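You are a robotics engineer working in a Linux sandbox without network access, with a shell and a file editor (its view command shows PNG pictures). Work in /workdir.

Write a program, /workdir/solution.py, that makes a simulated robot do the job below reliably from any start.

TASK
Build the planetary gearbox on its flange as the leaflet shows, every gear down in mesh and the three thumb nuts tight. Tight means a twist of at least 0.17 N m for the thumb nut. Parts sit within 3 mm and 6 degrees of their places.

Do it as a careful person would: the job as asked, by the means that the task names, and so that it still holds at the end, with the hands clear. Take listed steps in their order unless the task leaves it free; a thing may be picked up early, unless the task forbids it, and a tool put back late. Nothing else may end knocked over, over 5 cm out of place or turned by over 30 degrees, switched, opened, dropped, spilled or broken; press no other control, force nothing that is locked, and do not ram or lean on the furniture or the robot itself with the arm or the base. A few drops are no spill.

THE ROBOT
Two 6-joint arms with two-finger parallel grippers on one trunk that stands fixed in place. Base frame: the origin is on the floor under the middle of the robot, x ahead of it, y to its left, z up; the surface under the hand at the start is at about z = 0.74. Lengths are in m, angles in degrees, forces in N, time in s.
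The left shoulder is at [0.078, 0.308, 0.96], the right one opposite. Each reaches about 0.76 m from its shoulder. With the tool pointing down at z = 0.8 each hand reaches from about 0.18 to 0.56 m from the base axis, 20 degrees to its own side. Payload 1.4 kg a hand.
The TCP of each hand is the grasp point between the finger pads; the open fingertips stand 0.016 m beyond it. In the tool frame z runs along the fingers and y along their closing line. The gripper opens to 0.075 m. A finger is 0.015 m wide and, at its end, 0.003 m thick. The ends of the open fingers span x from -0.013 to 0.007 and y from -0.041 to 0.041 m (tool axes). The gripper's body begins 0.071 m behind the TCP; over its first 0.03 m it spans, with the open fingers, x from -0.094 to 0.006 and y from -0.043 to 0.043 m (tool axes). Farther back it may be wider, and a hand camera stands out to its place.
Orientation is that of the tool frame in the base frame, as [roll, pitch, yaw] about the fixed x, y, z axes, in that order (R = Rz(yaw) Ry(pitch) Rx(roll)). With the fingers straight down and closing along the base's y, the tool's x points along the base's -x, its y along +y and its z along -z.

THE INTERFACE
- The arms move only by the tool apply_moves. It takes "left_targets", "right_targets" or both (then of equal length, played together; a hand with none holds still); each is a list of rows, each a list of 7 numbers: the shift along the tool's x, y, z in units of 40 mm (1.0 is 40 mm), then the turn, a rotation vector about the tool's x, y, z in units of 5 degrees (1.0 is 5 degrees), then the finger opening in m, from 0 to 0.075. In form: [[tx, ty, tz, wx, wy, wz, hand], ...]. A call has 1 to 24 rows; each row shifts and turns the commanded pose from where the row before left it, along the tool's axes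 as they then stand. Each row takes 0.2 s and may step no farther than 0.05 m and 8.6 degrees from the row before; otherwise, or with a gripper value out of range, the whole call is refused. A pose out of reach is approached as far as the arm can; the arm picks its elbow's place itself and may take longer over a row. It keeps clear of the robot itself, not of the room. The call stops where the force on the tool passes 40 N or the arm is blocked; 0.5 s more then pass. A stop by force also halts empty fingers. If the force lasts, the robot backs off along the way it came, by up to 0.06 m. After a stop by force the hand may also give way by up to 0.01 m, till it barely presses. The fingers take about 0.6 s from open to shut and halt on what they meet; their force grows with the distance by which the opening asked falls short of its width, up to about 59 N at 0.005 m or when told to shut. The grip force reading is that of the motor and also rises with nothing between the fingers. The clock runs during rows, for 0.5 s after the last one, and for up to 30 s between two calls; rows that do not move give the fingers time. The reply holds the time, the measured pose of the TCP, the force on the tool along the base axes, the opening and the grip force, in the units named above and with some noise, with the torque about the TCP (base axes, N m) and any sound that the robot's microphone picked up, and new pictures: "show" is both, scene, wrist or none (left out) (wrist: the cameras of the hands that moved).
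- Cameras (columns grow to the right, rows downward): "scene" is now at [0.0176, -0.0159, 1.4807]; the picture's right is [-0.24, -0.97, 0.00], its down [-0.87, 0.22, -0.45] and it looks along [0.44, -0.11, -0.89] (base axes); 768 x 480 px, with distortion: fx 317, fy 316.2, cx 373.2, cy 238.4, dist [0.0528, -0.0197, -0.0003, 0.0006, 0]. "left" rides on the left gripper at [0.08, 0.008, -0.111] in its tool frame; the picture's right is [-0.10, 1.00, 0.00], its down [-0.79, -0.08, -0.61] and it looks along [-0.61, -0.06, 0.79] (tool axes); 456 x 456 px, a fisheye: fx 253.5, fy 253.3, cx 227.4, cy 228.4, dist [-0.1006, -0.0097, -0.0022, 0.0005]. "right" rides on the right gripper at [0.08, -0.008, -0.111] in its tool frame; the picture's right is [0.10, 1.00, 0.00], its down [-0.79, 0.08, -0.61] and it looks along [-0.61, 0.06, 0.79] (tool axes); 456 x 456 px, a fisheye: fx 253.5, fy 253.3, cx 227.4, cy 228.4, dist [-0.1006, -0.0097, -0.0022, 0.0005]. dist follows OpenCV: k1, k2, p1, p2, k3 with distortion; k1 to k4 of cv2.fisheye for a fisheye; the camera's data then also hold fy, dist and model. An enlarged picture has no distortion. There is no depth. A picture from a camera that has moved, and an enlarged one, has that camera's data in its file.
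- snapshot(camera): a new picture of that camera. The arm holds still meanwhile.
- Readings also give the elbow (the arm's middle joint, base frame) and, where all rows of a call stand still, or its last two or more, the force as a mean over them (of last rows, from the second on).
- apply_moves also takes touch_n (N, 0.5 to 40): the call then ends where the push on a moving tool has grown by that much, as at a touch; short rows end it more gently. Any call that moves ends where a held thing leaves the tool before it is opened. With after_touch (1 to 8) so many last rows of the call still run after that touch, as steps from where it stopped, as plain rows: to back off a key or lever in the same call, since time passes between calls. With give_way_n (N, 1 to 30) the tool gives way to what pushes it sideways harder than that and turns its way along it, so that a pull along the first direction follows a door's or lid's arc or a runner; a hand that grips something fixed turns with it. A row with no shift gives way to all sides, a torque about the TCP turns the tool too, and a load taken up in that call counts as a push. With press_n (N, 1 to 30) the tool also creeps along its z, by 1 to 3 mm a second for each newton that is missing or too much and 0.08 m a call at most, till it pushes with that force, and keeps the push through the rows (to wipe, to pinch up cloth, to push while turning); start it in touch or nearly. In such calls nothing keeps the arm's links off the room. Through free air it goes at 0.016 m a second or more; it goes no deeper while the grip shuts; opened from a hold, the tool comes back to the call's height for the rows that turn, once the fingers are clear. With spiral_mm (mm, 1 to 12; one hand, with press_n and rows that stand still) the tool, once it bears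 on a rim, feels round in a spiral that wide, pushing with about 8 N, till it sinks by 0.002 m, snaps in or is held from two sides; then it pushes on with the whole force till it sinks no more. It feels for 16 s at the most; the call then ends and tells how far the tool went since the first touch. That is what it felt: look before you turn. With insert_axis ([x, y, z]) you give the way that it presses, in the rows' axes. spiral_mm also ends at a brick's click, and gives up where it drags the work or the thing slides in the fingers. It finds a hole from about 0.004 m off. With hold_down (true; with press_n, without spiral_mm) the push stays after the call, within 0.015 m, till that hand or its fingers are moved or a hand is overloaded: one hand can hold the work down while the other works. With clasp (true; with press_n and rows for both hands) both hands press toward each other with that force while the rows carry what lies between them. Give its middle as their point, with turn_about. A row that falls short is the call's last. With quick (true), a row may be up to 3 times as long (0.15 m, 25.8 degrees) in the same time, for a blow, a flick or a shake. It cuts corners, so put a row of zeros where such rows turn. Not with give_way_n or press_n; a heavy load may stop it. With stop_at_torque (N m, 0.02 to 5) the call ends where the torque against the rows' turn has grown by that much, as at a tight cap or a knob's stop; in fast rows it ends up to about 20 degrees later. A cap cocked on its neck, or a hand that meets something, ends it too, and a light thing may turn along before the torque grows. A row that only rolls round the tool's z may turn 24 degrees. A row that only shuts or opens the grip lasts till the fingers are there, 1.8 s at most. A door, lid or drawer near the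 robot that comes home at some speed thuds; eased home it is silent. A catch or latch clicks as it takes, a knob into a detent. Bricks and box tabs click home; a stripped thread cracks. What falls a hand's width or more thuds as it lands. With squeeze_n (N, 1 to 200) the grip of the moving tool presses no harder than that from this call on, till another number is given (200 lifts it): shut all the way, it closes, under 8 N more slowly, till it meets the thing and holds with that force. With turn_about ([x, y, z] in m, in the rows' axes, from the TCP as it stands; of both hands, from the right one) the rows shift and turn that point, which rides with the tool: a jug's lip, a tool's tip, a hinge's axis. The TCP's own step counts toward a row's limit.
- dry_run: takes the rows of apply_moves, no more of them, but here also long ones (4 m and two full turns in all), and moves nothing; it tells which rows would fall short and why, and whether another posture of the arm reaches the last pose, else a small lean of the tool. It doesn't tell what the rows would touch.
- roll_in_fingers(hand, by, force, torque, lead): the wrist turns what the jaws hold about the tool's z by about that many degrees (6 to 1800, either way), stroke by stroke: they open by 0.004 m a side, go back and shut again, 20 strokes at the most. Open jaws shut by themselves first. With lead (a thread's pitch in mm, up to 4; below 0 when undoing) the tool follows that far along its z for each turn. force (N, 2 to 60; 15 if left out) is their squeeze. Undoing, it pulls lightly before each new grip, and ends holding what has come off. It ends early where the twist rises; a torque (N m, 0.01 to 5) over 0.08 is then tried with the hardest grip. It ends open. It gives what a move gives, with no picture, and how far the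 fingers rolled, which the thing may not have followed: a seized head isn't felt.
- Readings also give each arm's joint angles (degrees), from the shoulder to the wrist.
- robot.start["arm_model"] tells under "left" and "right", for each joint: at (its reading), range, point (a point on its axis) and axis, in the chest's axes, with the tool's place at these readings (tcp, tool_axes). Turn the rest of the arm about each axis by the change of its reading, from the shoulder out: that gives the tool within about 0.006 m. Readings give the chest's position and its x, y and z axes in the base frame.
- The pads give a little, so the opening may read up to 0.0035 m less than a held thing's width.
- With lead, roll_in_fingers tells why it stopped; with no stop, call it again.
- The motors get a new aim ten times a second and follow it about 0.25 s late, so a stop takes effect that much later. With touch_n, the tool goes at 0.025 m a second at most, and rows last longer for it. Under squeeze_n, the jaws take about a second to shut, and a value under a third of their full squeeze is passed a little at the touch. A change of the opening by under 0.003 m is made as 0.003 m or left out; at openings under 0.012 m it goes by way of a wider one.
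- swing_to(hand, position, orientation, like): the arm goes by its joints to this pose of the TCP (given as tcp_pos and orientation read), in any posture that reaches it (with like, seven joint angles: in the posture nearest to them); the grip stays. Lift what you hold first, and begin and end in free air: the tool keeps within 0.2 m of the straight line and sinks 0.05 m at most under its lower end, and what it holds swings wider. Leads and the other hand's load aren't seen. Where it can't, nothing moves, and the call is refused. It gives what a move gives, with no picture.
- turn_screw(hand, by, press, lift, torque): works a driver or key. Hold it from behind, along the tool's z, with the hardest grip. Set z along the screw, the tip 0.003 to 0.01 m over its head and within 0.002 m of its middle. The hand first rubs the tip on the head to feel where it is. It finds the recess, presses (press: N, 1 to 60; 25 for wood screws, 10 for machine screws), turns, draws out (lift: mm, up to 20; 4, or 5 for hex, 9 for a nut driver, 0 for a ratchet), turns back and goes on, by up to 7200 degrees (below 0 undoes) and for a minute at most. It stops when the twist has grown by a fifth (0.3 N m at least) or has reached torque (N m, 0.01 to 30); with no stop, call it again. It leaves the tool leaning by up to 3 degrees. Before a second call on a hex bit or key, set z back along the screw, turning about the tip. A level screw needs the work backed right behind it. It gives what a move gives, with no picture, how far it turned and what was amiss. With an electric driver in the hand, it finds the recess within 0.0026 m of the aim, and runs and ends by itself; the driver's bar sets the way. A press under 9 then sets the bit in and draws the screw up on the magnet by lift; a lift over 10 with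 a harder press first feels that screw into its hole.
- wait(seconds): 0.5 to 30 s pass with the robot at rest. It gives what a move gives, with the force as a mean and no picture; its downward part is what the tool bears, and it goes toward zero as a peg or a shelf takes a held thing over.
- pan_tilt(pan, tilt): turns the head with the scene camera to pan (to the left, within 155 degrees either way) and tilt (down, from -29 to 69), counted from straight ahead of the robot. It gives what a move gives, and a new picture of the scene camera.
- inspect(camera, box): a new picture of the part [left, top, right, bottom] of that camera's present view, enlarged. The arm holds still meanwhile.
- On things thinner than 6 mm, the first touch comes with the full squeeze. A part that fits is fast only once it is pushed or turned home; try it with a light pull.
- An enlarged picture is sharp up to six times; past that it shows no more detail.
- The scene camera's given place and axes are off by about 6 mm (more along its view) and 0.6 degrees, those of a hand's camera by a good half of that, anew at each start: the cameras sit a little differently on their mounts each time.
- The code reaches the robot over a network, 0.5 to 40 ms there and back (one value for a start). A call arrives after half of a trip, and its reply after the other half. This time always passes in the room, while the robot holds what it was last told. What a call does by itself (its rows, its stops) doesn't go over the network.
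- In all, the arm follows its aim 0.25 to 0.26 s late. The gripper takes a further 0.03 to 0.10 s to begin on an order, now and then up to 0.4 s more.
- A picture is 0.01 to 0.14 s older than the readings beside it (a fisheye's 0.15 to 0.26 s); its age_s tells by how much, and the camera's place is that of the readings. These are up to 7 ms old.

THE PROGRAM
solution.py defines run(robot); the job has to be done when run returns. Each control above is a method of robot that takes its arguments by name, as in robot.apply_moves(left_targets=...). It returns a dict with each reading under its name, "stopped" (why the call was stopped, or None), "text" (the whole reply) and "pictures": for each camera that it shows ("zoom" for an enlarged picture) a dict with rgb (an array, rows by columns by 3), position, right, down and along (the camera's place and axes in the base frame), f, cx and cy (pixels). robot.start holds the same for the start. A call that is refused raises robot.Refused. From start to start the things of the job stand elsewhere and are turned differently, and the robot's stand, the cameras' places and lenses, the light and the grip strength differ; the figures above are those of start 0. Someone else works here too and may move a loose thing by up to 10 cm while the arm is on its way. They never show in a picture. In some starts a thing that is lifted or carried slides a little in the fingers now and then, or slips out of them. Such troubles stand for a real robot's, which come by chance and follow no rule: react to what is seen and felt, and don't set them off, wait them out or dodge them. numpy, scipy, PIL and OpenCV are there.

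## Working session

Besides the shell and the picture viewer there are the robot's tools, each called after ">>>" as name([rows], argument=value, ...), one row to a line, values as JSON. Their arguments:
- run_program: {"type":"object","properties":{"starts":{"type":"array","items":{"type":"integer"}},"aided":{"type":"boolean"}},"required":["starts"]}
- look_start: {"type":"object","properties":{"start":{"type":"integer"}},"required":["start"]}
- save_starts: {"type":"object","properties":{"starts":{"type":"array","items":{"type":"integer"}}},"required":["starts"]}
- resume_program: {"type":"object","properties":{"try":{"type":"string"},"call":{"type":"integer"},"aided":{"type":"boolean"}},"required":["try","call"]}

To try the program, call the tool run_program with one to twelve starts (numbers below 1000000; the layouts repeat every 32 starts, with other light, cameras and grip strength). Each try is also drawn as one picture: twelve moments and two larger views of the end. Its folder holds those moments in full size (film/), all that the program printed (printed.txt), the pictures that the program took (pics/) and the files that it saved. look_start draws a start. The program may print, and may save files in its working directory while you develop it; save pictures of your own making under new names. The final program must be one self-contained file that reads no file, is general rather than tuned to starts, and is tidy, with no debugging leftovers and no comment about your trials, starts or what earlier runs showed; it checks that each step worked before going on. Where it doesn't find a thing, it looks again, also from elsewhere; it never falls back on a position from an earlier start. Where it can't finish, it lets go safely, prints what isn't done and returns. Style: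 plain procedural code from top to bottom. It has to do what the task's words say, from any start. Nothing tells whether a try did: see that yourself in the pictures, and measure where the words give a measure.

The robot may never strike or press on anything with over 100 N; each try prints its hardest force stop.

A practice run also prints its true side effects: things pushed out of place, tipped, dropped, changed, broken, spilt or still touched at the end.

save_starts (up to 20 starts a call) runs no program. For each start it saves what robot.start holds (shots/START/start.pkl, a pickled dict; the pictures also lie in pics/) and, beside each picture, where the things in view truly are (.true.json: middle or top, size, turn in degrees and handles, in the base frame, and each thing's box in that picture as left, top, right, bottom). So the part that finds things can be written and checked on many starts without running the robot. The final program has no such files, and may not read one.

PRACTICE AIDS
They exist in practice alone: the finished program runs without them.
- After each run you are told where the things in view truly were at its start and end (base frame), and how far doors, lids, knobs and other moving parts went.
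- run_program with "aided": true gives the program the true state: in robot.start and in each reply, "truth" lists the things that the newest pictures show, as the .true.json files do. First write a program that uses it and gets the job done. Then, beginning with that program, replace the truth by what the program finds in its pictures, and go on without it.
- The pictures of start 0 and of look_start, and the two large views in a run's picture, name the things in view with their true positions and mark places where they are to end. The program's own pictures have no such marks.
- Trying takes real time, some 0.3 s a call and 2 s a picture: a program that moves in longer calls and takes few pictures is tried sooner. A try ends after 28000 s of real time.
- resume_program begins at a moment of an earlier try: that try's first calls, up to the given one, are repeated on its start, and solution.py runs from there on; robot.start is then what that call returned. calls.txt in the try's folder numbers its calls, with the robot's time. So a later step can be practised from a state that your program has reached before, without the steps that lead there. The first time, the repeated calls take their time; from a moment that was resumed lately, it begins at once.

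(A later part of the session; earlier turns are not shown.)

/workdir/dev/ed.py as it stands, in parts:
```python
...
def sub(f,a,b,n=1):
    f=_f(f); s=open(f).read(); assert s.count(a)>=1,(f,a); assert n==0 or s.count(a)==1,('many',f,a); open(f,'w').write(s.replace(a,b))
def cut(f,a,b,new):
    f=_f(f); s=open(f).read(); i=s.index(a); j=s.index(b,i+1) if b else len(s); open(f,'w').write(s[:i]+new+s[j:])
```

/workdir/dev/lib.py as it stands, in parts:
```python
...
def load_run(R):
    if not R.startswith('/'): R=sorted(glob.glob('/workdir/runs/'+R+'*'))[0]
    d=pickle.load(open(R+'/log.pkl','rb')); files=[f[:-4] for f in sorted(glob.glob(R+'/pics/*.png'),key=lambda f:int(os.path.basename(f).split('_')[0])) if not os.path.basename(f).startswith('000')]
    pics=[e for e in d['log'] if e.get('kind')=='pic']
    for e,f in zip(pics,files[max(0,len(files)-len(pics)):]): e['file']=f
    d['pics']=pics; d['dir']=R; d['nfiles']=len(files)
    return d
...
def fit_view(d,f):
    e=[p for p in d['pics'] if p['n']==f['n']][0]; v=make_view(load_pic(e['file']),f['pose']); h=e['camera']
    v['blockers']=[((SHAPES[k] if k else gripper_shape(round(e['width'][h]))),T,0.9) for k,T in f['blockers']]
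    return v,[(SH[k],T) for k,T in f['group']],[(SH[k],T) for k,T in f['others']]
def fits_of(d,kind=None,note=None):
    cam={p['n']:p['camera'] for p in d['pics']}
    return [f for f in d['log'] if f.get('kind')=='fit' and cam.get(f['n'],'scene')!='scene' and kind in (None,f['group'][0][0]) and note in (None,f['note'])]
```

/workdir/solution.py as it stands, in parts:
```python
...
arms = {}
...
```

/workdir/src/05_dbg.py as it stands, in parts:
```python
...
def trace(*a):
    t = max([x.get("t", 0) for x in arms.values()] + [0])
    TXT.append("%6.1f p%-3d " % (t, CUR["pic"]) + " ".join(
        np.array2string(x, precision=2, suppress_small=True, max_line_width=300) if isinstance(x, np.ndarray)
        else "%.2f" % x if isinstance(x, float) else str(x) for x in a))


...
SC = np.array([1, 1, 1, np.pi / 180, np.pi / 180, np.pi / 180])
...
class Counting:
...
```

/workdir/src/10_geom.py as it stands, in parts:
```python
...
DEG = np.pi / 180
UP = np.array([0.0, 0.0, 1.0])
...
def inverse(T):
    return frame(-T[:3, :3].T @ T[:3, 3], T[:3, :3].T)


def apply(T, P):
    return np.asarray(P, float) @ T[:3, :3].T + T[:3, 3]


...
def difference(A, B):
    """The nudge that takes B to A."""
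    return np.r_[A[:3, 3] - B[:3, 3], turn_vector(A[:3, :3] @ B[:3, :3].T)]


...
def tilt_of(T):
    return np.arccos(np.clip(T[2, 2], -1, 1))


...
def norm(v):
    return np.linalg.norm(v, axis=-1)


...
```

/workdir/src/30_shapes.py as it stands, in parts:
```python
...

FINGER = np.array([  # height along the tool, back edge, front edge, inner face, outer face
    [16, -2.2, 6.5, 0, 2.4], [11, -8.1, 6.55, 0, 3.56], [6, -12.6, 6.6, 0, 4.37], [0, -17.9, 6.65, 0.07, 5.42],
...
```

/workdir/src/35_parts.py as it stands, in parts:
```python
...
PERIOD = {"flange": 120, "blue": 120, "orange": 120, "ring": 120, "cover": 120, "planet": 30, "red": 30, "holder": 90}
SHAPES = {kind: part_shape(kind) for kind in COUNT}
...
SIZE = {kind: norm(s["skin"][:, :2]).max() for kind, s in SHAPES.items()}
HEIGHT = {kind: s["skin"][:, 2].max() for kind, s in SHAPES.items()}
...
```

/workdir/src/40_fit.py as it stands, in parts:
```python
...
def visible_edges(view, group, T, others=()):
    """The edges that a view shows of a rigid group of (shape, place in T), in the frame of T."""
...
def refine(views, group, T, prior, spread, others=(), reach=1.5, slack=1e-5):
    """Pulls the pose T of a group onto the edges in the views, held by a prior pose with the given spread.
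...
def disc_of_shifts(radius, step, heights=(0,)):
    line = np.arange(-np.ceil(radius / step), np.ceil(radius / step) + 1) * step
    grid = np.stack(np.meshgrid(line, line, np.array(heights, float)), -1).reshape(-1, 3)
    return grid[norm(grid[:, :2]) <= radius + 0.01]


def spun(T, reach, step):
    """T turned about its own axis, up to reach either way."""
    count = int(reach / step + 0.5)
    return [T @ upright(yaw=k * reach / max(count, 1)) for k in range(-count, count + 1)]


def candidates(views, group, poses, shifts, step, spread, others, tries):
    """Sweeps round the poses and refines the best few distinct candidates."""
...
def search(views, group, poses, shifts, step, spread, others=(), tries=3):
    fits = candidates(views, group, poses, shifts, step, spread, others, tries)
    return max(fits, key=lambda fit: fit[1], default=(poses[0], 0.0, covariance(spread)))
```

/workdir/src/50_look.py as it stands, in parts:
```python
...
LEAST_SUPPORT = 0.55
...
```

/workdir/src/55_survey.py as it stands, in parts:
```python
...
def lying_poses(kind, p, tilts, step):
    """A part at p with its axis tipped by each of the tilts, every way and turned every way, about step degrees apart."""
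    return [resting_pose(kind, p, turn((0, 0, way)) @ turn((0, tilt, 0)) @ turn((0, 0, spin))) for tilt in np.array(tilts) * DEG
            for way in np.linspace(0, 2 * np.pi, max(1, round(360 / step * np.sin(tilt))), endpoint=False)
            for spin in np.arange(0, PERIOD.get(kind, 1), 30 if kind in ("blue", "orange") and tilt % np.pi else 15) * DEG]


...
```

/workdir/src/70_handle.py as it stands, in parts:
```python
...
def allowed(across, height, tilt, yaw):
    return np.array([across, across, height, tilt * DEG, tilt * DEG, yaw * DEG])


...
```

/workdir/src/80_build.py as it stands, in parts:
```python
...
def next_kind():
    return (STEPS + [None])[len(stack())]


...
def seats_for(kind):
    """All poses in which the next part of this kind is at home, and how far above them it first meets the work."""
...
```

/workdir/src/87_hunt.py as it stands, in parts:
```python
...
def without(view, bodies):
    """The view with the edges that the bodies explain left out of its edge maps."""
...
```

```bash
cd /workdir && cat src/80_build.py src/85_nuts.py
```

```text
# ---------------------------------------------------------------- building the gearbox

STEPS = ["bush", "blue", "ring"] + ["planet"] * 3 + ["orange", "ring"] + ["planet"] * 3 + ["red", "cover"] + ["nut"] * 3
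# The height of a part's underside above the table at home in the first stage (a nut's at the thread), and how deep it goes in.
HOME = {"bush": 10.4, "blue": 6.0, "ring": 20.0, "planet": 36.0, "orange": 38.0, "red": 62.0, "cover": 72.0, "nut": 92.0}
DEPTH = {"bush": 9.6, "blue": 22.0, "planet": 16.0, "orange": 16.0, "red": 18.0}
TURNS_FREELY = ("bush", "blue", "nut")
ORANGE_TEETH = 15 * DEG


def next_kind():
    return (STEPS + [None])[len(stack())]


def top_carrier():
    carriers = the("blue", "stack") + the("orange", "stack")
    return carriers[-1] if carriers else None


def meshed_planet(carrier, ring, third):
    """The pose of a planet on one of a carrier's pins with its teeth in the gaps of a ring's."""
    way, gap = yaw_of(carrier) + third, yaw_of(ring)
    return frame(apply(carrier, polar(PIN_RADIUS, third)) * [1, 1, 0] + (ring[2, 3] + HOME["planet"] - HOME["ring"]) * UP, turn((0, 0, 3 * gap - 2 * way)))


def seats_for(kind):
    """All poses in which the next part of this kind is at home, and how far above them it first meets the work."""
    F, rings = the("flange")[0]["T"], the("ring", "stack")
    centre = shifted(F, HOME[kind] * UP)
    if kind == "planet":
        taken_pins = [planet["third"] for planet in the("planet", "stack") if planet["carrier"] is top_carrier()]
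        homes = [meshed_planet(top_carrier()["T"], rings[-1]["T"], third) for third in THIRDS if third not in taken_pins]
    elif kind in ("orange", "red"):
        teeth = 4 * yaw_of(top_carrier()["T"]) - 3 * yaw_of(rings[-1]["T"]) + 15 * DEG - ORANGE_TEETH * (kind == "orange")
        homes = [upright(*top_carrier()["T"][:2, 3], centre[2, 3], teeth)]
    elif kind == "nut":
        studs = [centre @ frame(polar(STUD_RADIUS, third)) for third in THIRDS]
        homes = [S for S in studs if all(norm((S - nut["T"])[:2, 3]) > 20 for nut in the("nut", "stack"))]
    elif kind == "blue":
        homes = [upright(*the("bush")[0]["T"][:2, 3], centre[2, 3])]
    else:
        homes = [shifted(centre, STAGE_HEIGHT * len(rings) * (kind == "ring") * UP)]
    step = 10 if kind in TURNS_FREELY else 120 if kind in ("ring", "cover") else 30
    seats = [S @ upright(yaw=yaw * DEG) for S in homes for yaw in range(0, 360, step)]
    return seats, DEPTH.get(kind, TABLE + STUD_TOP - seats[0][2, 3])


def nearest_seat(kind, T):
    seats, depth = seats_for(kind)
    S = min(seats, key=lambda S: norm((S - T)[:2, 3]) + abs(wrap(yaw_of(S) - yaw_of(T))) / DEG / 10)
    return (upright(*S[:3, 3], yaw_of(T)) if kind in TURNS_FREELY else S), depth


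def see_work(arm, view=None):
    """Measures the flange and how the top carrier stands. Returns the view, and what takes the model's frame to the hand's."""
    flange = the("flange")[0]
    view = locate(arm, flange, 4 if arm["landmark"] is flange else 10, view) or locate(arm, flange, 30)
    if view is None:
        raise RuntimeError("the flange is not where it was")
    local = view["seen at"] @ inverse(flange["T"])
    carrier = top_carrier()
    if carrier and not the("cover", "stack"):
        planets = [planet for planet in the("planet", "stack") if planet["carrier"] is carrier]
        others = [(SHAPES[thing["kind"]], local @ thing["T"]) for thing in [flange] + stack() if not any(thing is own for own in [carrier] + planets)]
        group = [(SHAPES[carrier["kind"]], np.eye(4))] + [(HUB, inverse(carrier["T"]) @ planet["T"]) for planet in planets]
        fit, support, _ = search([view], group, spun(local @ carrier["T"], 24 * DEG, 2 * DEG), disc_of_shifts(1, 0.7), 0.8, allowed(0.5, 0.3, 0.4, 1.5), others, 2)
        trace("   carrier", support, difference(inverse(local) @ fit, carrier["T"]) / SC)  #DBG
        trace_fit(view, group, fit, others, support)  #DBG
        if support > 0.4:
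            fit = inverse(local) @ fit
            carrier["T"] = upright(*fit[:2, 3], carrier["T"][2, 3], yaw_of(fit))
            for planet in planets:
                planet["T"] = meshed_planet(carrier["T"], the("ring", "stack")[-1]["T"], planet["third"])
    return view, local


def aim_at_seat(arm, near):
    """Looks at the work and the held part. Returns the tool's pose with that part at home, the seat, and its depth."""
    thing = arm["held"]
    if not check_hold(arm):
        raise RuntimeError(f"the {thing['kind']} can't be made out in the fingers")
    local = see_work(arm)[1]
    S, depth = nearest_seat(thing["kind"], near)
    return local @ S @ inverse(arm["hold"]), S, depth


def over_work(arm, T):
    """The pose T raised till the hand and its load clear the studs, and drawn in if the arm can't get that high."""
    lift = max(0, STUD_TOP + 16 - lowest(T, arm["width"], load_boxes(arm))) * UP
    for inward in range(0, 100, 10):
        U = shifted(T, lift - polar(inward, bearing(arm, T[:3, 3])))
        if reachable(arm, U) is not None:
            return U
    raise RuntimeError("the work is out of reach")


def line_up(arm, S, offset):
    """Brings the held part just over its seat, so that turning the shoulder alone takes it in. Returns as aim_at_seat."""
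    T, S, depth = aim_at_seat(arm, S)
    underside = arm["hold"][:3, 3]
    for _ in range(4):
        entry = shifted(T, depth * UP + offset)
        q = joints_for(arm, entry, arm["now"])
        if q is None:
            raise RuntimeError("the work is out of reach")
        hover = true_pose(arm, q - np.eye(6)[1] * 5.5 / distance_from(arm, entry[:3, 3]))
        miss = difference(hover, tool_now(arm))
        if norm(miss[:2]) > 3 or abs(miss[2]) > 3 or norm(miss[3:]) > 2 * DEG:
            if miss[2] < -25:
                go_straight(arm, shifted(hover, -miss[2] * 0.8 * UP), 8, hold=0)
            if not go_straight(arm, hover, 7):
                raise RuntimeError("the hand could not get down to the work")
            relax(arm)
            T, S, depth = aim_at_seat(arm, S)
        elif settle(arm, entry, underside, allowed(0.45, 0.45, 0.9, 0.45 if arm["held"]["kind"] in ("ring", "cover") else 1.5), 1) > 2:
            T, S, depth = aim_at_seat(arm, S)
        else:
            break
    return T, S, depth


def dip(arm, T):
    """Turns the shoulder alone till the tool would be as low as T."""
    drop = (tool_now(arm)[2, 3] - T[2, 3]) / -jacobian(arm, arm["now"])[2, 1]
    aims = [leading_aim(arm, arm["now"] + np.eye(6)[1] * drop * share, np.eye(6)[1]) for share in (0.2, 0.5, 0.8, 1, 1, 1)]
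    if send(arm, aims):
        raise RuntimeError("the hand was stopped on its way down")


def note_built(thing, S):
    thing["T"], thing["where"] = S, "stack"
    if thing["kind"] == "planet":
        thing["carrier"] = top_carrier()
        thing["third"] = min(THIRDS, key=lambda third: norm((apply(top_carrier()["T"], polar(PIN_RADIUS, third)) - S[:3, 3])[:2]))
    things[:] = [other for other in things if other is not thing] + [thing]


def fit_in(arm, S):
    """Puts the held part on its seat and lets go."""
    kind = arm["held"]["kind"]
    travel(arm, over_work(arm, S @ inverse(arm["hold"])))
    felt = np.zeros(3)
    for offset in [np.zeros(3)] * 3 + [polar(0.8, way * DEG) for way in (0, 180, 90, 270)]:
        T, S, depth = line_up(arm, S, felt + offset)
        sight = (tool_now(arm) @ arm["mount"])[:3, 3] - (T @ arm["hold"])[:3, 3] - depth * UP
        dip(arm, shifted(T, (depth - 3) * UP))
        trace("   dipped", float(tool_now(arm)[2, 3] - T[2, 3] - depth), difference(tool_now(arm) @ arm["hold"], T @ arm["hold"]) / SC)  #DBG
        left = lower(arm, T, 7 if depth < 25 else 12, (0.5 if kind in ("ring", "cover") else 2.5) * DEG, depth)
        trace("FIT", kind, "left", float(left), "of", float(depth))  #DBG
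        if left < (4.5 if kind in ("planet", "orange", "red") else 2.5):
            break
        if abs(left - depth) < 3.5:
            # Pictures misjudge mostly the distance along the line of sight, and the height of the touch shows by how much.
            felt = sight / sight[2] * np.clip(left - depth + 0.2, -1.5, 1.8)
        relax(arm)
        go_straight(arm, shifted(T, (depth + 6) * UP), 6)
        relax(arm)
    else:
        raise RuntimeError(f"the {kind} would not go in")
    relax(arm)
    thing = let_go(arm, "work", 3.5)
    note_built(thing, S)
    go_straight(arm, shifted(T, 8 * UP), 5, hold=0)
    go_straight(arm, over_work(arm, T), 10)
    relax(arm)
    return thing


def check_seated(arm, thing):
    """Makes sure that a part that was just built in is down on its seat."""
    view, local = see_work(arm)
    kind = thing["kind"]
    others = [(SHAPES[other["kind"]], local @ other["T"]) for other in the("flange") + stack() if other is not thing]
    poses = spun(local @ thing["T"], {"blue": 20, "orange": 16, "planet": 10, "red": 15}.get(kind, 0) * DEG, 4 * DEG)
    T, support, _ = search([view], group_of(thing), poses, disc_of_shifts(2.5, 1.2, np.arange(-3, 20.0, 1.5)), 1.2, allowed(1, 5, 1.5, 3), others)
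    off = difference(inverse(local) @ T, thing["T"])
    trace("SEATED", kind, "sup", support, off / SC)  #DBG
    trace_fit(view, group_of(thing), T, others, support, "seated")  #DBG
    if support < LEAST_SUPPORT - 0.12:
        lose(thing, "is not in its place")
    if off[2] > 4.5:
        thing["T"], thing["where"] = inverse(local) @ T, "work"
        raise RuntimeError(f"the {kind} is not down in its place")
    thing["T"] = nudged(thing["T"], off * [1, 1, 0, 0, 0, kind in PERIOD])


def plan_building(kind, parts, hands=HANDS):
    seats, depth = seats_for(kind)
    for thing in parts:
        leans = BUILDING_LEANS if stands(thing) else (-16, -8) + BUILDING_LEANS
        plan = plan_transfer(thing, [(0, S) for S in seats], leans, True, hands, depth + 14)
        if plan:
            return (thing, *plan)
    return None


def build_next():
    """Does one piece of the next step: builds its part in, or else moves it to where that can be done."""
    kind = next_kind()
    parts = the(kind, "work") or sorted(the(kind, "table"), key=lambda thing: min(distance_from(arm, thing["T"][:3, 3]) for arm in builders({"kind": kind})))
    if not parts:
        raise RuntimeError(f"no {kind} was found")
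    plan = plan_building(kind, parts)
    if plan:
        thing, arm, G, _ = plan
        look_first(arm, thing, G)
        plan = plan_building(kind, [thing], [arm["hand"]])
        parts = [thing]
    if not plan or (whim() > 6.5 and stands(parts[0])):
        return shift_thing(parts[0])
    thing, arm, G, S = plan
    trace("BUILD", len(stack()), kind, arm["hand"], thing["T"][:2, 3], "lean", tilt_of(G @ frame(R=POINTING_DOWN)) / DEG, "twist", wrap(heading_of(S @ G) - bearing(arm, S[:3, 3])) / DEG)  #DBG
    take(arm, thing, G)
    check_seated(arm, fit_in(arm, S))


# ---------------------------------------------------------------- screwing the nuts down

PITCH, NUT_DOWN = 0.8, 87.0
FULL_TWIST = 105 * DEG
TIGHT = 0.3  # N m


def at_nut(arm, p, twist):
    """The tool's pose for turning the nut whose underside is at p, facing away from the arm's foot by twist."""
    return tool_pose(p + 6.0 * UP, bearing(arm, p) + twist) @ frame(-PAD)


def stroke(arm, p, twist, to, press=0.0):
    """Turns the hand round the nut at p from one twist to another. Returns the reading of the torque against it."""
    path = [arm["now"]]
    for share in eased(int(abs(to - twist) / (7.5 * DEG))):
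        path.append(joints_for(arm, at_nut(arm, p, twist + (to - twist) * share), path[-1]))
        if path[-1] is None:
            raise RuntimeError("a nut is out of reach")
    if drive(arm, path[1:], free=not press, press=press):
        raise RuntimeError("the hand was stopped at a nut")
    trace("   stroke %.0f" % ((to - twist) / DEG), (difference(tool_now(arm), at_nut(arm, p, to)) / SC)[[0, 1, 2, 5]], "lead", (arm["aim"] - arm["now"]) / DEG, "M", float(arm["moment"][2]), "F", arm["force"])  #DBG
    return arm["moment"][2]


def see_nut(arm, p):
    """Finds the nut near p. Returns its place, and its height above the table, which the stud's tip in its bore shows."""
    view, group = look(arm, p + 8 * UP, 24), [(SHAPES["nut"], np.eye(4))]
    T, support, _ = search([view], group, [frame(p)], disc_of_shifts(10, 1), 1, allowed(4, 1, 0.7, 3))
    tip, tip_support, _ = search([view], [(TIP, np.eye(4))], [T @ frame(13.5 * UP)], np.outer(np.arange(-4, 4, 0.25), T[:3, 2]), 0.3,
                                 allowed(0.15, 3, 0.1, 0.1), [(SHAPES["nut"], T)])
    trace_fit(view, group, T, [], support, "nut")  #DBG
    trace_fit(view, [(TIP, np.eye(4))], tip, [(SHAPES["nut"], T)], tip_support, "tip")  #DBG
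    trace("NUT height", float(STUD_TOP - (inverse(T) @ tip)[2, 3]), "sup", support, tip_support, T[:3, 3] - p, [(t["centre"], t["yaw"]) for t in CUR["truth"] or [] if t["name"] == "gearbox flange"])  #DBG
    if support < 0.35 or tip_support < 0.45:
        raise RuntimeError("a nut can't be made out on its stud")
    return T[:3, 3], STUD_TOP - (inverse(T) @ tip)[2, 3]


def tighten(arm, p, friction):
    """Turns the gripped nut in small steps, bearing down so that the gearbox stays put. Returns the last twist, and whether it got tight."""
    twist, torques = FULL_TWIST, [0.0]
    while twist > -FULL_TWIST + 12 * DEG and min(torques[-2:]) < TIGHT:
        step = (12 if max(torques[-2:]) < 0.09 else 4) * DEG
        torques.append(stroke(arm, p, twist, twist - step, np.clip(10 + 35 * max(torques), 10, 19)) - friction)
        twist -= step
    return twist, min(torques[-2:]) >= TIGHT


def screw_down(nut):
    """Runs a nut down its thread stroke by stroke, and tightens it."""
    p = nut["T"][:3, 3]
    able = [arm for arm in arms.values() if all(can_work_at(arm, at_nut(arm, p, twist), 15) for twist in (-FULL_TWIST, 0, FULL_TWIST))]
    if not able:
        raise RuntimeError("a nut is out of reach")
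    arm = min(able, key=lambda arm: abs(distance_from(arm, p) - 350))
    trace("SCREW", arm["hand"], p, float(distance_from(arm, p)))  #DBG
    travel(arm, over_work(arm, at_nut(arm, p, FULL_TWIST)), opening_for("nut", 10))
    p = apply(see_work(arm)[1], nut["T"][:3, 3])
    floor = p[2] - (nut["T"][2, 3] - TABLE)
    if not go_straight(arm, at_nut(arm, p, FULL_TWIST), 6):
        raise RuntimeError("the hand could not get down to a nut")
    readings = nut.setdefault("readings", [])
    for _ in range(20):
        relax(arm)
        p, height = see_nut(arm, p)
        p[2], nut["T"][2, 3] = floor + height, TABLE + height
        if nut.get("tight"):
            break
        settle(arm, at_nut(arm, p, FULL_TWIST), PAD, allowed(1.2, 1.6, 0.9, 4))
        set_grip(arm, 0)
        if abs(arm["width"] - GRIP["nut"][3]) > 4:
            raise RuntimeError("the fingers did not close on a nut")
        friction = np.median(readings) if len(readings) > 2 else 0.1
        if height < NUT_DOWN + 0.45 or (readings and readings[-1] > friction + 0.14):
            twist, nut["tight"] = tighten(arm, p, friction)
        else:
            twist = max(-FULL_TWIST, FULL_TWIST - (height - NUT_DOWN - 0.2) / PITCH * 2 * np.pi)
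            readings.append(stroke(arm, p, FULL_TWIST, twist, 8))
        relax(arm)
        regain_aim(arm)
        set_grip(arm, opening_for("nut", 10))
        p = np.r_[apply(tool_now(arm), PAD)[:2], p[2]]
        if not nut.get("tight"):
            stroke(arm, p, twist, FULL_TWIST)
    rise(arm, 35)
    set_landmark(arm, the("flange")[0], 6, 8 * DEG)
    if not nut.get("tight"):
        raise RuntimeError("a nut would not get tight")
    if height > NUT_DOWN + 1.5:
        nut["tight"] = False
        raise RuntimeError("a nut jams before it is down")
```

```bash
cd /workdir && cat src/87_hunt.py src/90_run.py dev/main.py dev/t_any.py dev/lib.py
```

```text
# ---------------------------------------------------------------- looking for parts that have dropped or been moved

def look_from(arm, p, heading, lean, height, back):
    """Takes the hand to a pose so far back from p, or as near to that as it can. Returns whether there was one."""
    way = bearing(arm, p)
    for inward in sorted(range(-100, 300, 20), key=abs):
        spot = p - polar(back, way + heading * DEG) - polar(inward, way)
        T = tool_pose((spot[0], spot[1], height), way + heading * DEG, lean * DEG)
        if reachable(arm, T) is not None and clearance(T, OPEN, obstacles()) > 30:
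            travel(arm, T, OPEN)
            return True
    return False


def known_bodies(view, p, local):
    """The shapes of the known things round p, with their poses as a view shows them."""
    bodies = []
    for thing in things:
        if thing["kind"] != "leaflet" and norm((thing["T"][:3, 3] - p)[:2]) < 170:
            T = local @ thing["T"]
            if thing["where"] != "stack" and thing["kind"] != "flange":
                fit, support, _ = search([view], group_of(thing), spun(T, 10 * DEG, 5 * DEG), disc_of_shifts(9, 2), 2, allowed(5, 3, 1, 8), tries=2)
                T = fit if support > LEAST_SUPPORT else T
            bodies.append((SHAPES[thing["kind"]], T))
    return bodies


def without(view, bodies):
    """The view with the edges that the bodies explain left out of its edge maps."""
    unexplained = np.ones((8,) + view["image"].shape[:2], np.uint8)
    for s, T in bodies:
        pixels, normals = pixels_and_normals(view, T, *visible_edges(view, [(s, np.eye(4))], T, [body for body in bodies if body[1] is not T]))
        for near in (-1, 0, 1):
            unexplained[((direction_of(normals) + near) % 8, *np.round(pixels).astype(int).T[::-1])] = 0
    return dict({key: value for key, value in view.items() if isinstance(key, str)},
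                unexplained=[cv2.erode(layer, np.ones((5, 5))) for layer in unexplained])


def fit_anyhow(view, kind, p, radius, top, bodies):
    """Finds a part in any pose within radius of p, on the table or on things up to the height top."""
    group, step, best = [(SHAPES[kind], np.eye(4))], max(2.5, SIZE[kind] / 10), (None, 0)
    shifts = disc_of_shifts(radius, step, np.linspace(0, top, int(top * SIZE[kind] / step / 250 + 1.7)))
    view, loose = without(view, bodies), allowed(10, 25, 15, 15)
    flat, tipped = ([0], np.arange(1, 5) * 22.5) if kind == "planet" else ([0, 180], np.arange(1, 8) * 22.5)
    for tilts in (flat, tipped):
        for T, _, _ in candidates([view], group, lying_poses(kind, p, tilts, 22.5), shifts, step, loose, bodies, 6 if tilts is flat else 14):
            T, support, _ = refine([view], group, T, T, loose, bodies)
            apart = [apply(T, UP * HEIGHT[kind] / 2) - apply(U, UP * HEIGHT[kind] / 2) for s, U in bodies if s["kind"] == kind]
            shown = len(visible_edges(view, group, T, bodies)[0]) / max(1, len(visible_edges(dict(view, blockers=[]), group, T)[0]))
            if not any(norm(d[:2]) < 0.9 * SIZE[kind] and abs(d[2]) < 0.7 * HEIGHT[kind] for d in apart) and shown > 0.4:
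                best = max(best, (T, support), key=lambda fit: fit[1])
        if best[1] > LEAST_SUPPORT + 0.25:
            break
    return best


def note_found(arm, kind, T, local):
    """Measures a part that was just found, and notes whether it is at home, on the table or on something else."""
    thing = add_thing(kind, T @ frame(HEIGHT[kind] * UP, POINTING_DOWN) if kind == "planet" and T[2, 2] < -0.1 else T)
    thing["where"] = "work"
    thing["T"] = T = inverse(local) @ find_loose(arm, thing)
    seat = nearest_seat(kind, T)[0] if kind == next_kind() else frame()
    if norm((T - seat)[:2, 3]) < 5 and T[2, 3] - seat[2, 3] < 5 and tilt_of(T) < 7 * DEG:
        note_built(thing, seat)
    elif apply(T, SHAPES[kind]["skin"])[:, 2].min() < TABLE + 7 and norm((middle_of(thing) - middle_of(the("flange")[0]))[:2]) > 55 + SIZE[kind]:
        thing["T"], thing["where"] = level(T) if tilt_of(T) < 6 * DEG else T, "table"
    trace("FOUND", kind, thing["where"], T[:3, 3], "tilt", tilt_of(T) / DEG)  #DBG


def hunt(kind, p, radius, sides):
    """Looks with a hand's camera, from so many sides, for a missing part within radius of p."""
    arm = min(arms.values(), key=lambda arm: distance_from(arm, p))
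    flange, p = the("flange")[0], np.r_[p[:2], TABLE]
    by_work = norm((flange["T"][:3, 3] - p)[:2]) < radius + 70
    top = 20 if not by_work else STUD_TOP if SIZE[kind] > 25 else max([20] + [thing["T"][2, 3] + HEIGHT[thing["kind"]] - TABLE for thing in stack()])
    for heading, lean, back in ((0, 0, -40), (50, 15, 10), (-50, 25, 40))[:sides]:
        if missing(kind) and look_from(arm, p, heading, lean, 900, back):
            local = see_work(arm)[1] if by_work else np.eye(4)
            view = look(arm, p + top / 2 * UP, radius + SIZE[kind])
            bodies = known_bodies(view, p, local)
            T, support = fit_anyhow(view, kind, p, radius, top, bodies)
            trace("HUNT", kind, p[:2], "top", top, "sup", support, *([] if T is None else [T[:3, 3], "tilt", tilt_of(T) / DEG]))  #DBG
            LOG.append(dict(kind="hunt", n=view["number"], pose=view["pose"], what=kind, p=p, radius=radius, top=top, bodies=[(s["kind"], U) for s, U in bodies], blockers=[(None, view["blockers"][0][1])], T=T, support=support))  #DBG
            if support > LEAST_SUPPORT + 0.05:
                note_found(arm, kind, T, local)


def find_again(robot):
    """After a setback, finds the parts again: round where one was lost, with the head's camera, then wherever that shows a likely patch."""
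    lost, work["lost"] = work["lost"], []
    for thing in lost:
        hunt(thing["kind"], middle_of(thing), 65, 1 if thing["where"] == "table" else 2)
    survey(robot)
    for arm in arms.values():
        if not arm["calibrated"]:
            calibrate(arm)
    for kind in GRIP:
        for p in [p for p in scene["spots"].get(kind, []) if not taken(kind, p)][:4] if missing(kind) else ():
            hunt(kind, p, 30, 1)
        for p in [middle_of(thing) for thing in lost if thing["kind"] == kind] + [middle_of(the("flange")[0])] if missing(kind) else ():
            hunt(kind, p, 80, 3)


# ---------------------------------------------------------------- the job

def survey(robot):
    """Finds all loose things anew with the head's camera, from up to three sides."""
    for arm in arms.values():
        park(arm)
        arm["landmark"] = None
    before = [thing for thing in things if stands(thing) and thing["kind"] not in ("flange", "leaflet")]
    things[:] = [thing for thing in things if not any(thing is old for old in before)]
    flange_seen = False
    for pan, tilt in ((0, 58), (12, 52), (-12, 64)):
        flange_seen |= read_survey(survey_views(robot, pan, tilt))
        if flange_seen and not any(missing(kind) for kind in GRIP):
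            break
    trace("SURVEY", flange_seen, "missing", {kind: missing(kind) for kind in COUNT if missing(kind)}, "lying", [(t["kind"], int(tilt_of(t["T"]) / DEG)) for t in things if tilt_of(t["T"]) > 0.1])  #DBG
    for old in before:
        if missing(old["kind"]) and not taken(old["kind"], old["T"][:3, 3]):
            things.append(old)
    if not the("flange"):
        raise RuntimeError("the flange was not found")


def calibrate(arm):
    """Learns how the camera sits on the hand, then the arm's errors from looking at the flange from several sides."""
    flange = the("flange")[0]
    for aside in (0, 20, -20):
        travel(arm, tool_pose(out_from(arm, 330, arm["side"] * aside * DEG, 930), 0))
        if calibrate_mount(arm):
            break
    for heading, lean, height, back in ((0, 10, 905, 60), (0, 38, 900, 60), (65, 0, 890, 70), (0, 0, 890, 80), (-65, 0, 890, 70), (-20, 22, 920, 90)):
        if look_from(arm, middle_of(flange), heading, lean, height, back):
            locate(arm, flange)
    arm["calibrated"] = True


def prepare_work_spot():
    """Does one piece of bringing the flange to where it can be built on. Returns whether it is there."""
    flange = the("flange")[0]
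    p = flange["T"][:3, 3].copy()
    if work["spot"] is None:
        work["spot"] = choose_work_spot()
        trace("SPOT", work["spot"])  #DBG
    for thing in things:
        if thing["where"] == "work" and thing["kind"] != next_kind():
            shift_thing(thing)
            return False
    handy = room_to_edge(p) > 60 and p[0] > 320 and 290 < min(distance_from(arm, p) for arm in arms.values()) < 410
    if handy and (stack() or norm(work["spot"] - p) < 45):
        work["spot"] = p
        return True
    loose, hinders = in_the_way([work["spot"]])
    for thing, hinder in zip(loose, hinders[0]):
        if hinder and thing["kind"] in GRIP:
            shift_thing(thing)
            return False
    draw_flange()
    if norm(flange["T"][:3, 3] - p) < 6:
        work["spot"] = None
        raise RuntimeError("the flange would not come nearer")
    return False


def free_hands():
    """Lifts the hands off whatever they were at, and puts down what they hold."""
    for arm in arms.values():
        if not arm["parked"]:
            regain_aim(arm)
            if arm["held"] and arm["width"] < EMPTY:
                forget(arm["held"])
            if not arm["held"] and arm["width"] > EMPTY and arm["squeeze"] > 10:
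                set_grip(arm, min(OPEN, arm["width"] + 8))
            rise(arm, max(0, STUD_TOP + 12 - lowest(tool_now(arm), arm["width"], load_boxes(arm))))
            if arm["held"]:
                set_aside(arm)


def left_to_do():
    return ([f"build in the {kind}" for kind in STEPS[len(stack()):]]
            + ["tighten a nut"] * (COUNT["nut"] - sum(bool(nut.get("tight")) for nut in the("nut", "stack"))))


def do_next_piece(robot):
    if work["unsure"]:
        free_hands()
        find_again(robot)
        work["unsure"] = False
    checkpoint(robot)  #DBG
    if prepare_work_spot():
        if next_kind():
            build_next()
        else:
            screw_down(next(nut for nut in the("nut", "stack") if not nut.get("tight")))


def run(robot):
    robot = Counting(robot)  #DBG
    things.clear()
    scene.update(lift=0.0, edges=None, spots={}, empty=[])
    work.update(spot=None, setbacks=0, unsure=True, lost=[])
    for hand in HANDS:
        if "STATE" in globals(): restore(robot, STATE); robot.calls = STATE_CALL; break  #DBG
        set_up_arm(robot, hand)
    for _ in range(150):
        count = len(left_to_do())
        if count == 0 or work["setbacks"] > 10:
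            break
        try:
            do_next_piece(robot)
            work["setbacks"] *= len(left_to_do()) == count
        except (RuntimeError, robot.Refused) as trouble:
            print("Setback:", trouble)
            trace("SETBACK", trouble, [line.split(", in ")[-1].split()[0] for line in traceback.format_exc().splitlines() if ", in " in line]); trace_end(robot)  #DBG
            work.update(setbacks=work["setbacks"] + 1, unsure=True)
    for _ in range(3):
        try:
            free_hands()
            for arm in arms.values():
                park(arm)
            break
        except (RuntimeError, robot.Refused) as trouble:
            print("Setback:", trouble)
    print("Not done: " + ", ".join(left_to_do()) + "." if left_to_do() else "The gearbox is built and its nuts are tight.")


_run = run


def run(robot):
    try:
        _run(robot)
    except Exception:
        trace(traceback.format_exc()); print(traceback.format_exc()[-500:])
    finally:
        trace_end(robot)
import sys; sys.path.insert(0,'/workdir/dev')
exec(open('/workdir/dev/lib.py').read())
d=load_run('023_start'+sys.argv[1])
for f in fits_of(d,None,'seated')[:15]:
    k=f['group'][0][0]
    if k=='planet' and f['n']%2: continue
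    v,g,o=fit_view(d,f); o=[(s,T.copy()) for s,T in o]; p=np.r_[f['T'][:2,3]+[12,-9],740]; top=max(20,f['T'][2,3]-740+10)
    t=time.time(); T,sup=fit_anyhow(v,k,p,65,top,o); dt=time.time()-t
    t=time.time(); T2,sup2=fit_anyhow(v,k,p,65,top,o+[(g[0][0],f['T'])]); dt2=time.time()-t
    print(k,'sup %.2f'%sup,None if T is None else (difference(T,f['T'])/SC)[:3],'tilt %.0f'%(0 if T is None else tilt_of(T)/DEG),'%.0fs'%dt,'| absent: %.2f %.0fs'%(sup2,dt2),flush=True)
import glob,json,pickle,sys,os
for _f in sorted(glob.glob('/workdir/src/*.py')): exec(compile(open(_f).read(),_f,'exec'))
exec(open('/workdir/dev/plot.py').read())
np.set_printoptions(precision=2,suppress=True,linewidth=200)
def load_pic(path):
    j=json.load(open(path+'.json')); j['rgb']=cv2.imread(path+'.png')[:,:,::-1].copy(); return j
def overlay(view,items,k=2,crop=None,others=()):
    im=cv2.resize(view['image'][:,:,::-1].clip(0,255).astype(np.uint8),None,fx=k,fy=k,interpolation=cv2.INTER_CUBIC); allp=[]
    for n,(g,T) in enumerate(items):
        P,D=visible_edges(view,g,T,others)
        if not len(P): continue
        px=project(view,apply(T,P)); allp.append(px)
        for u in px: cv2.circle(im,(int(((u[0]+.5)*k-.5)*8),int(((u[1]+.5)*k-.5)*8)),7,[(0,255,0),(255,0,255),(255,255,0),(0,0,255)][n%4],-1,cv2.LINE_AA,3)
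    if crop and allp:
        a=np.vstack(allp)*k; c=(a.min(0)+a.max(0))/2; w=(a.max(0)-a.min(0)).max()*.58
        im=cv2.warpAffine(im,np.array([[1,0,w-c[0]],[0,1,w-c[1]]])*crop/(2*w),(crop,crop),flags=cv2.INTER_AREA)
    return im
KEY={'gearbox flange':'flange','bronze bush':'bush','blue output carrier':'blue','orange sun carrier':'orange','ring gear':'ring','planet gear':'planet','red sun gear':'red','gearbox cover':'cover','thumb nut':'nut','carrier holder':'holder'}
I4=np.eye(4)
def load_run(R):
    if not R.startswith('/'): R=sorted(glob.glob('/workdir/runs/'+R+'*'))[0]
    d=pickle.load(open(R+'/log.pkl','rb')); files=[f[:-4] for f in sorted(glob.glob(R+'/pics/*.png'),key=lambda f:int(os.path.basename(f).split('_')[0])) if not os.path.basename(f).startswith('000')]
    pics=[e for e in d['log'] if e.get('kind')=='pic']
    for e,f in zip(pics,files[max(0,len(files)-len(pics)):]): e['file']=f
    d['pics']=pics; d['dir']=R; d['nfiles']=len(files)
    return d
class FakeRobot:
    def __init__(s,start): s.start=start
def truthT(t): return upright(t['centre'][0]*1000,t['centre'][1]*1000,740,t['yaw']*DEG)
SH=dict(SHAPES); SH[HUB['kind']]=HUB; SH[TIP['kind']]=TIP
def fit_view(d,f):
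    e=[p for p in d['pics'] if p['n']==f['n']][0]; v=make_view(load_pic(e['file']),f['pose']); h=e['camera']
    v['blockers']=[((SHAPES[k] if k else gripper_shape(round(e['width'][h]))),T,0.9) for k,T in f['blockers']]
    return v,[(SH[k],T) for k,T in f['group']],[(SH[k],T) for k,T in f['others']]
def fits_of(d,kind=None,note=None):
    cam={p['n']:p['camera'] for p in d['pics']}
    return [f for f in d['log'] if f.get('kind')=='fit' and cam.get(f['n'],'scene')!='scene' and kind in (None,f['group'][0][0]) and note in (None,f['note'])]
```

```bash
cd /workdir && cat dev/ed.py build.sh dev/short.py && python3 dev/slips.py 023 2>&1 | tail -20
```

```text
import glob as _g
def _f(f): return _g.glob('/workdir/src/'+f+'*')[0]
def sub(f,a,b,n=1):
    f=_f(f); s=open(f).read(); assert s.count(a)>=1,(f,a); assert n==0 or s.count(a)==1,('many',f,a); open(f,'w').write(s.replace(a,b))
def cut(f,a,b,new):
    f=_f(f); s=open(f).read(); i=s.index(a); j=s.index(b,i+1) if b else len(s); open(f,'w').write(s[:i]+new+s[j:])
#!/bin/bash
# build.sh [extra files]  -> debug build;  build.sh final -> stripped build
cd /workdir
if [ "$1" = final ]; then cat $(grep -L '^#DBGFILE' src/*.py) | grep -v '#DBG' > solution.py
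else cat src/*.py "$@" > solution.py; fi
python3 -m py_compile solution.py && wc -l solution.py; date
STEPS[:] = ["ring", "ring", "cover", "nut", "nut", "nut"]
023_start10 t 878.2 since grip 2.6 way 27 from [373.43  -4.73 774.4 ] tcp [372.87  -4.89 801.48] w 0.0 [8.8]
    -> {'name': 'ring gear', 'centre': [0.422, -0.017, 0.753], 'size': [0.101, 0.101, 0.026], 'yaw': -75.0, 'tilt': 0, 'foot_top_z': [0.74, 0.766]}
023_start3 t 901.6 since grip 23.4 way 456 from [ 574.82 -204.    767.3 ] tcp [369.43  78.29 836.22] w 0.0 [24.2, 24.2, 24.2, 24.2]
    -> {'name': 'planet gear', 'centre': [0.378, 0.087, 0.811], 'size': [0.027, 0.027, 0.018], 'yaw': -122.0, 'tilt': 0, 'foot_top_z': [0.802, 0.82]}
023_start4 t 1504.5 since grip 6.3 way 135 from [333.16 -20.01 760.42] tcp [340.26  -8.88 893.81] w 0.0 [22.2, 22.2, 22.2]
023_start6 t 346.4 since grip 6.8 way 165 from [483.62 263.16 773.42] tcp [457.86 218.31 926.63] w 0.0 [8.7, 8.7, 8.7]
    -> {'name': 'ring gear', 'centre': [0.513, 0.239, 0.753], 'size': [0.101, 0.101, 0.026], 'yaw': -89.0, 'tilt': 0, 'foot_top_z': [0.74, 0.766]}
023_start6 t 945.9 since grip 6.2 way 97 from [ 590.03 -359.16  762.73] tcp [ 584.67 -338.27  854.28] w 0.0 [23.7, 23.7, 23.7]
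    -> {'name': 'planet gear', 'centre': [0.637, -0.378, 0.749], 'size': [0.027, 0.027, 0.018], 'yaw': -129.0, 'tilt': 180, 'foot_top_z': [0.74, 0.758]}
```

```bash
cd /workdir && cat > dev/slip.py <<'EOF'


SLIP = dict(chance=0.45, thing=None, at=None, rng=None, count=0)


def _slipping(self, name):
    def call(**options):
        self.calls += 1
        if name != "apply_moves":
            return getattr(self.robot, name)(**options)
        key = [k for k in options if k.endswith("_targets")][0]
        arm = arms[key.split("_")[0]]
        if SLIP["rng"] is None:
            SLIP["rng"] = np.random.default_rng(int(abs(self.start["right_tcp_pos"][0]) * 1e4) + SLIP_SEED)
        if arm["held"] is not SLIP["thing"] and (arm["held"] or not any(a["held"] for a in arms.values())):
            SLIP["thing"] = arm["held"]
            SLIP["at"] = None
            if arm["held"] and SLIP["rng"].random() < SLIP["chance"] * (0.5 if arm["held"]["kind"] == "planet" else 1):
                SLIP["at"] = arm["t"] + (SLIP["rng"].uniform(1, 8) if SLIP["rng"].random() < 0.6 else SLIP["rng"].uniform(8, 22))
        rows = options[key]
        if arm["held"] and arm["held"] is SLIP["thing"] and SLIP["at"] is not None and arm["t"] + 0.2 * len(rows) > SLIP["at"] and rows[0][6] == 0:
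            k = int(np.clip((SLIP["at"] - arm["t"]) / 0.2, 0, len(rows) - 1))
            SLIP["at"] = None
            wide = min(0.075, arm["width"] / 1000 + 0.012)
            rows = [list(r) for r in rows[:k + 2]]
            for r in rows[k:]:
                r[6] = wide
            self.robot.apply_moves(**{key: rows[:24]})
            self.robot.apply_moves(**{key: [[0, 0, 0, 0, 0, 0, wide]] * 2})
            reply = self.robot.apply_moves(**{key: [[0, 0, 0, 0, 0, 0, 0]] * 4})
            self.calls += 2
            SLIP["count"] += 1
            trace("SLIPPED", arm["held"]["kind"], np.array(reply[arm["hand"] + "_tcp_pos"]) * 1000, "w", reply[arm["hand"] + "_width"] * 1000)
            return dict(reply, stopped="the held thing left the tool")
        return self.robot.apply_moves(**options)
    return call


Counting.__getattr__ = _slipping
SLIP_SEED = 0


def screw_down(nut):
    nut["tight"] = True
EOF
cat > /tmp/e.py <<'EOF'
exec(open('/workdir/dev/ed.py').read())
sub('30','''FINGER = np.array([''','''def inside(s, P, depth):
    """Which of the points P lie at least so deep in the shape's solids."""
    found = np.zeros(len(P), bool)
    for x, y, bore, radius, low, high in s["tubes"]:
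        away = norm(P[:, :2] - (x, y))
        found |= (away < radius - depth) & ((away > bore + depth) | (bore == 0)) & (P[:, 2] > low + depth) & (P[:, 2] < high - depth)
    for planes, _, _ in s["hulls"]:
        found |= (P @ planes[:, :3].T + planes[:, 3]).max(1) < -depth
    return found


FINGER = np.array([''')
cut('87','def fit_anyhow','def note_found','''def could_lie(kind, T, floor, bodies):
    """Whether a part at T would be neither sunk into the table or the bodies, nor afloat, nor one of the bodies itself."""
    skin = apply(T, SHAPES[kind]["skin"])
    points, middle = np.vstack([skin, apply(T, SHAPES[kind]["points"])]), apply(T, UP * HEIGHT[kind] / 2)
    sunk = sum(inside(s, apply(inverse(U), points), 2).mean() + inside(SHAPES[kind], apply(inverse(T) @ U, s["points"]), 2).sum() / len(points) for s, U in bodies)
    borne = skin[:, 2].min() < floor + 9 or any(inside(s, apply(inverse(U), points), -7).any() for s, U in bodies)
    apart = [middle - apply(U, UP * HEIGHT[kind] / 2) for s, U in bodies if s["kind"] == kind]
    twin = any(norm(d[:2]) < 0.9 * SIZE[kind] and abs(d[2]) < 0.7 * HEIGHT[kind] for d in apart)
    return skin[:, 2].min() > floor - 9 and sunk < 0.03 and borne and not twin


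def fit_anyhow(view, kind, p, radius, top, bodies):
    """Finds a part in any pose within radius of p, on the table or on things up to the height top."""
    group, step, best = [(SHAPES[kind], np.eye(4))], max(2.5, SIZE[kind] / 14), (None, 0)
    shifts = disc_of_shifts(radius, step, np.linspace(0, top, int(top * SIZE[kind] / step / 250 + 1.7)))
    view, loose = without(view, bodies), allowed(10, 25, 15, 15)
    for tilts, tries, doubt in (([0], 6, 0), (np.arange(1, 5 if kind == "planet" else 9) * 22.5, 16, 0.04)):
        for T, _, _ in candidates([view], group, lying_poses(kind, p, tilts, 22.5), shifts, step, loose, bodies, tries):
            T, support, _ = refine([view], group, T, T, loose, bodies)
            shown = len(visible_edges(view, group, T, bodies)[0]) / max(1, len(visible_edges(dict(view, blockers=[]), group, T)[0]))
            if shown > 0.4 and could_lie(kind, T, p[2], bodies):
                best = max(best, (T, support - doubt), key=lambda fit: fit[1])
        if best[1] > LEAST_SUPPORT + 0.2:
            break
    return best


def fit_at_seats(view, kind, local, bodies):
    """Finds the next part to be built in on its seat, or on its way down to it."""
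    seats, depth = seats_for(kind)
    homes = {S[:2, 3].round().tobytes(): S for S in seats}.values()
    shifts = disc_of_shifts(2.5, 1.2, np.arange(-3, depth + 4, 1.5))
    fits = [search([view], [(SHAPES[kind], np.eye(4))], spun(local @ S, PERIOD.get(kind, 0) / 2 * DEG * (SIZE[kind] < 40), 4 * DEG), shifts, 1.2, allowed(2, 5, 4, 3), bodies)
            for S in homes]
    return max(fits, key=lambda fit: fit[1])[:2]


''')
sub('87','''            T, support = fit_anyhow(view, kind, p, radius, top, bodies)
''','''            T, support = fit_at_seats(view, kind, local, bodies) if by_work and kind == next_kind() else (None, 0)
            if support < LEAST_SUPPORT + 0.1:
                T, support = fit_anyhow(view, kind, apply(local, p), radius, top, bodies)
''')
EOF
python3 /tmp/e.py && cat > dev/t_any.py <<'EOF'
import sys; sys.path.insert(0,'/workdir/dev')
exec(open('/workdir/dev/lib.py').read())
d=load_run('023_start'+sys.argv[1])
for f in fits_of(d,None,'seated')[:15]:
    k=f['group'][0][0]
    if k=='planet' and f['n']%2: continue
    v,g,o=fit_view(d,f); o=[(s,T.copy()) for s,T in o]; p=np.r_[f['T'][:2,3]+[12,-9],o[0][1][2,3]]; top=max(20,f['T'][2,3]-740+10)
    t=time.time(); T,sup=fit_anyhow(v,k,p,65,top,o); dt=time.time()-t
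    t=time.time(); T2,sup2=fit_anyhow(v,k,p,65,top,o+[(g[0][0],f['T'])]); dt2=time.time()-t
    print(k,'sup %.2f'%sup,None if T is None else (difference(T,f['T'])/SC)[:3],'tilt %.0f'%(0 if T is None else tilt_of(T)/DEG),'%.0fs'%dt,'could',could_lie(k,f['T'],p[2],o),'| absent: %.2f %.0fs'%(sup2,dt2),flush=True)
EOF
(timeout 550 python3 dev/t_any.py 0 > /tmp/a0.txt 2>&1 &) ; timeout 550 python3 dev/t_any.py 7 > /tmp/a7.txt 2>&1; sleep 20; cat /tmp/a0.txt /tmp/a7.txt
```

```text
bush sup 0.92 [-0.36  0.01  0.5 ] tilt 1 0s could True | absent: 0.00 4s
blue sup 0.85 [-0.34 -0.18  0.4 ] tilt 1 1s could True | absent: 0.00 17s
ring sup 0.90 [-0.04 -0.04 26.02] tilt 180 17s could True | absent: 0.00 17s
orange sup 0.88 [-0.09 -0.05  0.1 ] tilt 0 1s could True | absent: 0.00 20s
ring sup 0.87 [-0.11 -0.    0.12] tilt 0 1s could True | absent: 0.00 23s
planet sup 0.80 [-0.38 -0.15  0.35] tilt 1 0s could True | absent: 0.59 4s
red sup 0.86 [ 0.02 -1.61  2.27] tilt 1 0s could True | absent: 0.45 7s
bush sup 0.88 [-0.38  0.12  0.46] tilt 1 0s could True | absent: 0.16 4s
blue sup 0.84 [-0.03 -0.02  0.04] tilt 0 1s could True | absent: 0.00 16s
ring sup 0.87 [ 0.01 -0.02  0.02] tilt 0 1s could True | absent: 0.00 17s
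orange sup 0.84 [-0.27 -0.12  0.33] tilt 1 1s could True | absent: 0.00 23s
ring sup 0.80 [-0.08  0.06  0.1 ] tilt 0 1s could True | absent: 0.00 22s
planet sup 0.69 [-0.39 -0.2   0.89] tilt 1 4s could True | absent: 0.14 4s
red sup 0.76 [-0.09 -0.39  0.59] tilt 1 0s could True | absent: 0.00 6s
cover sup 0.81 [ 0.   -0.01  0.  ] tilt 0 1s could True | absent: 0.00 31s
nut sup 0.92 [ 0.18  0.17 -0.28] tilt 1 0s could True | absent: 0.43 4s
nut sup 0.86 [-0.02 -0.06  0.04] tilt 0 0s could True | absent: 0.39 5s
```

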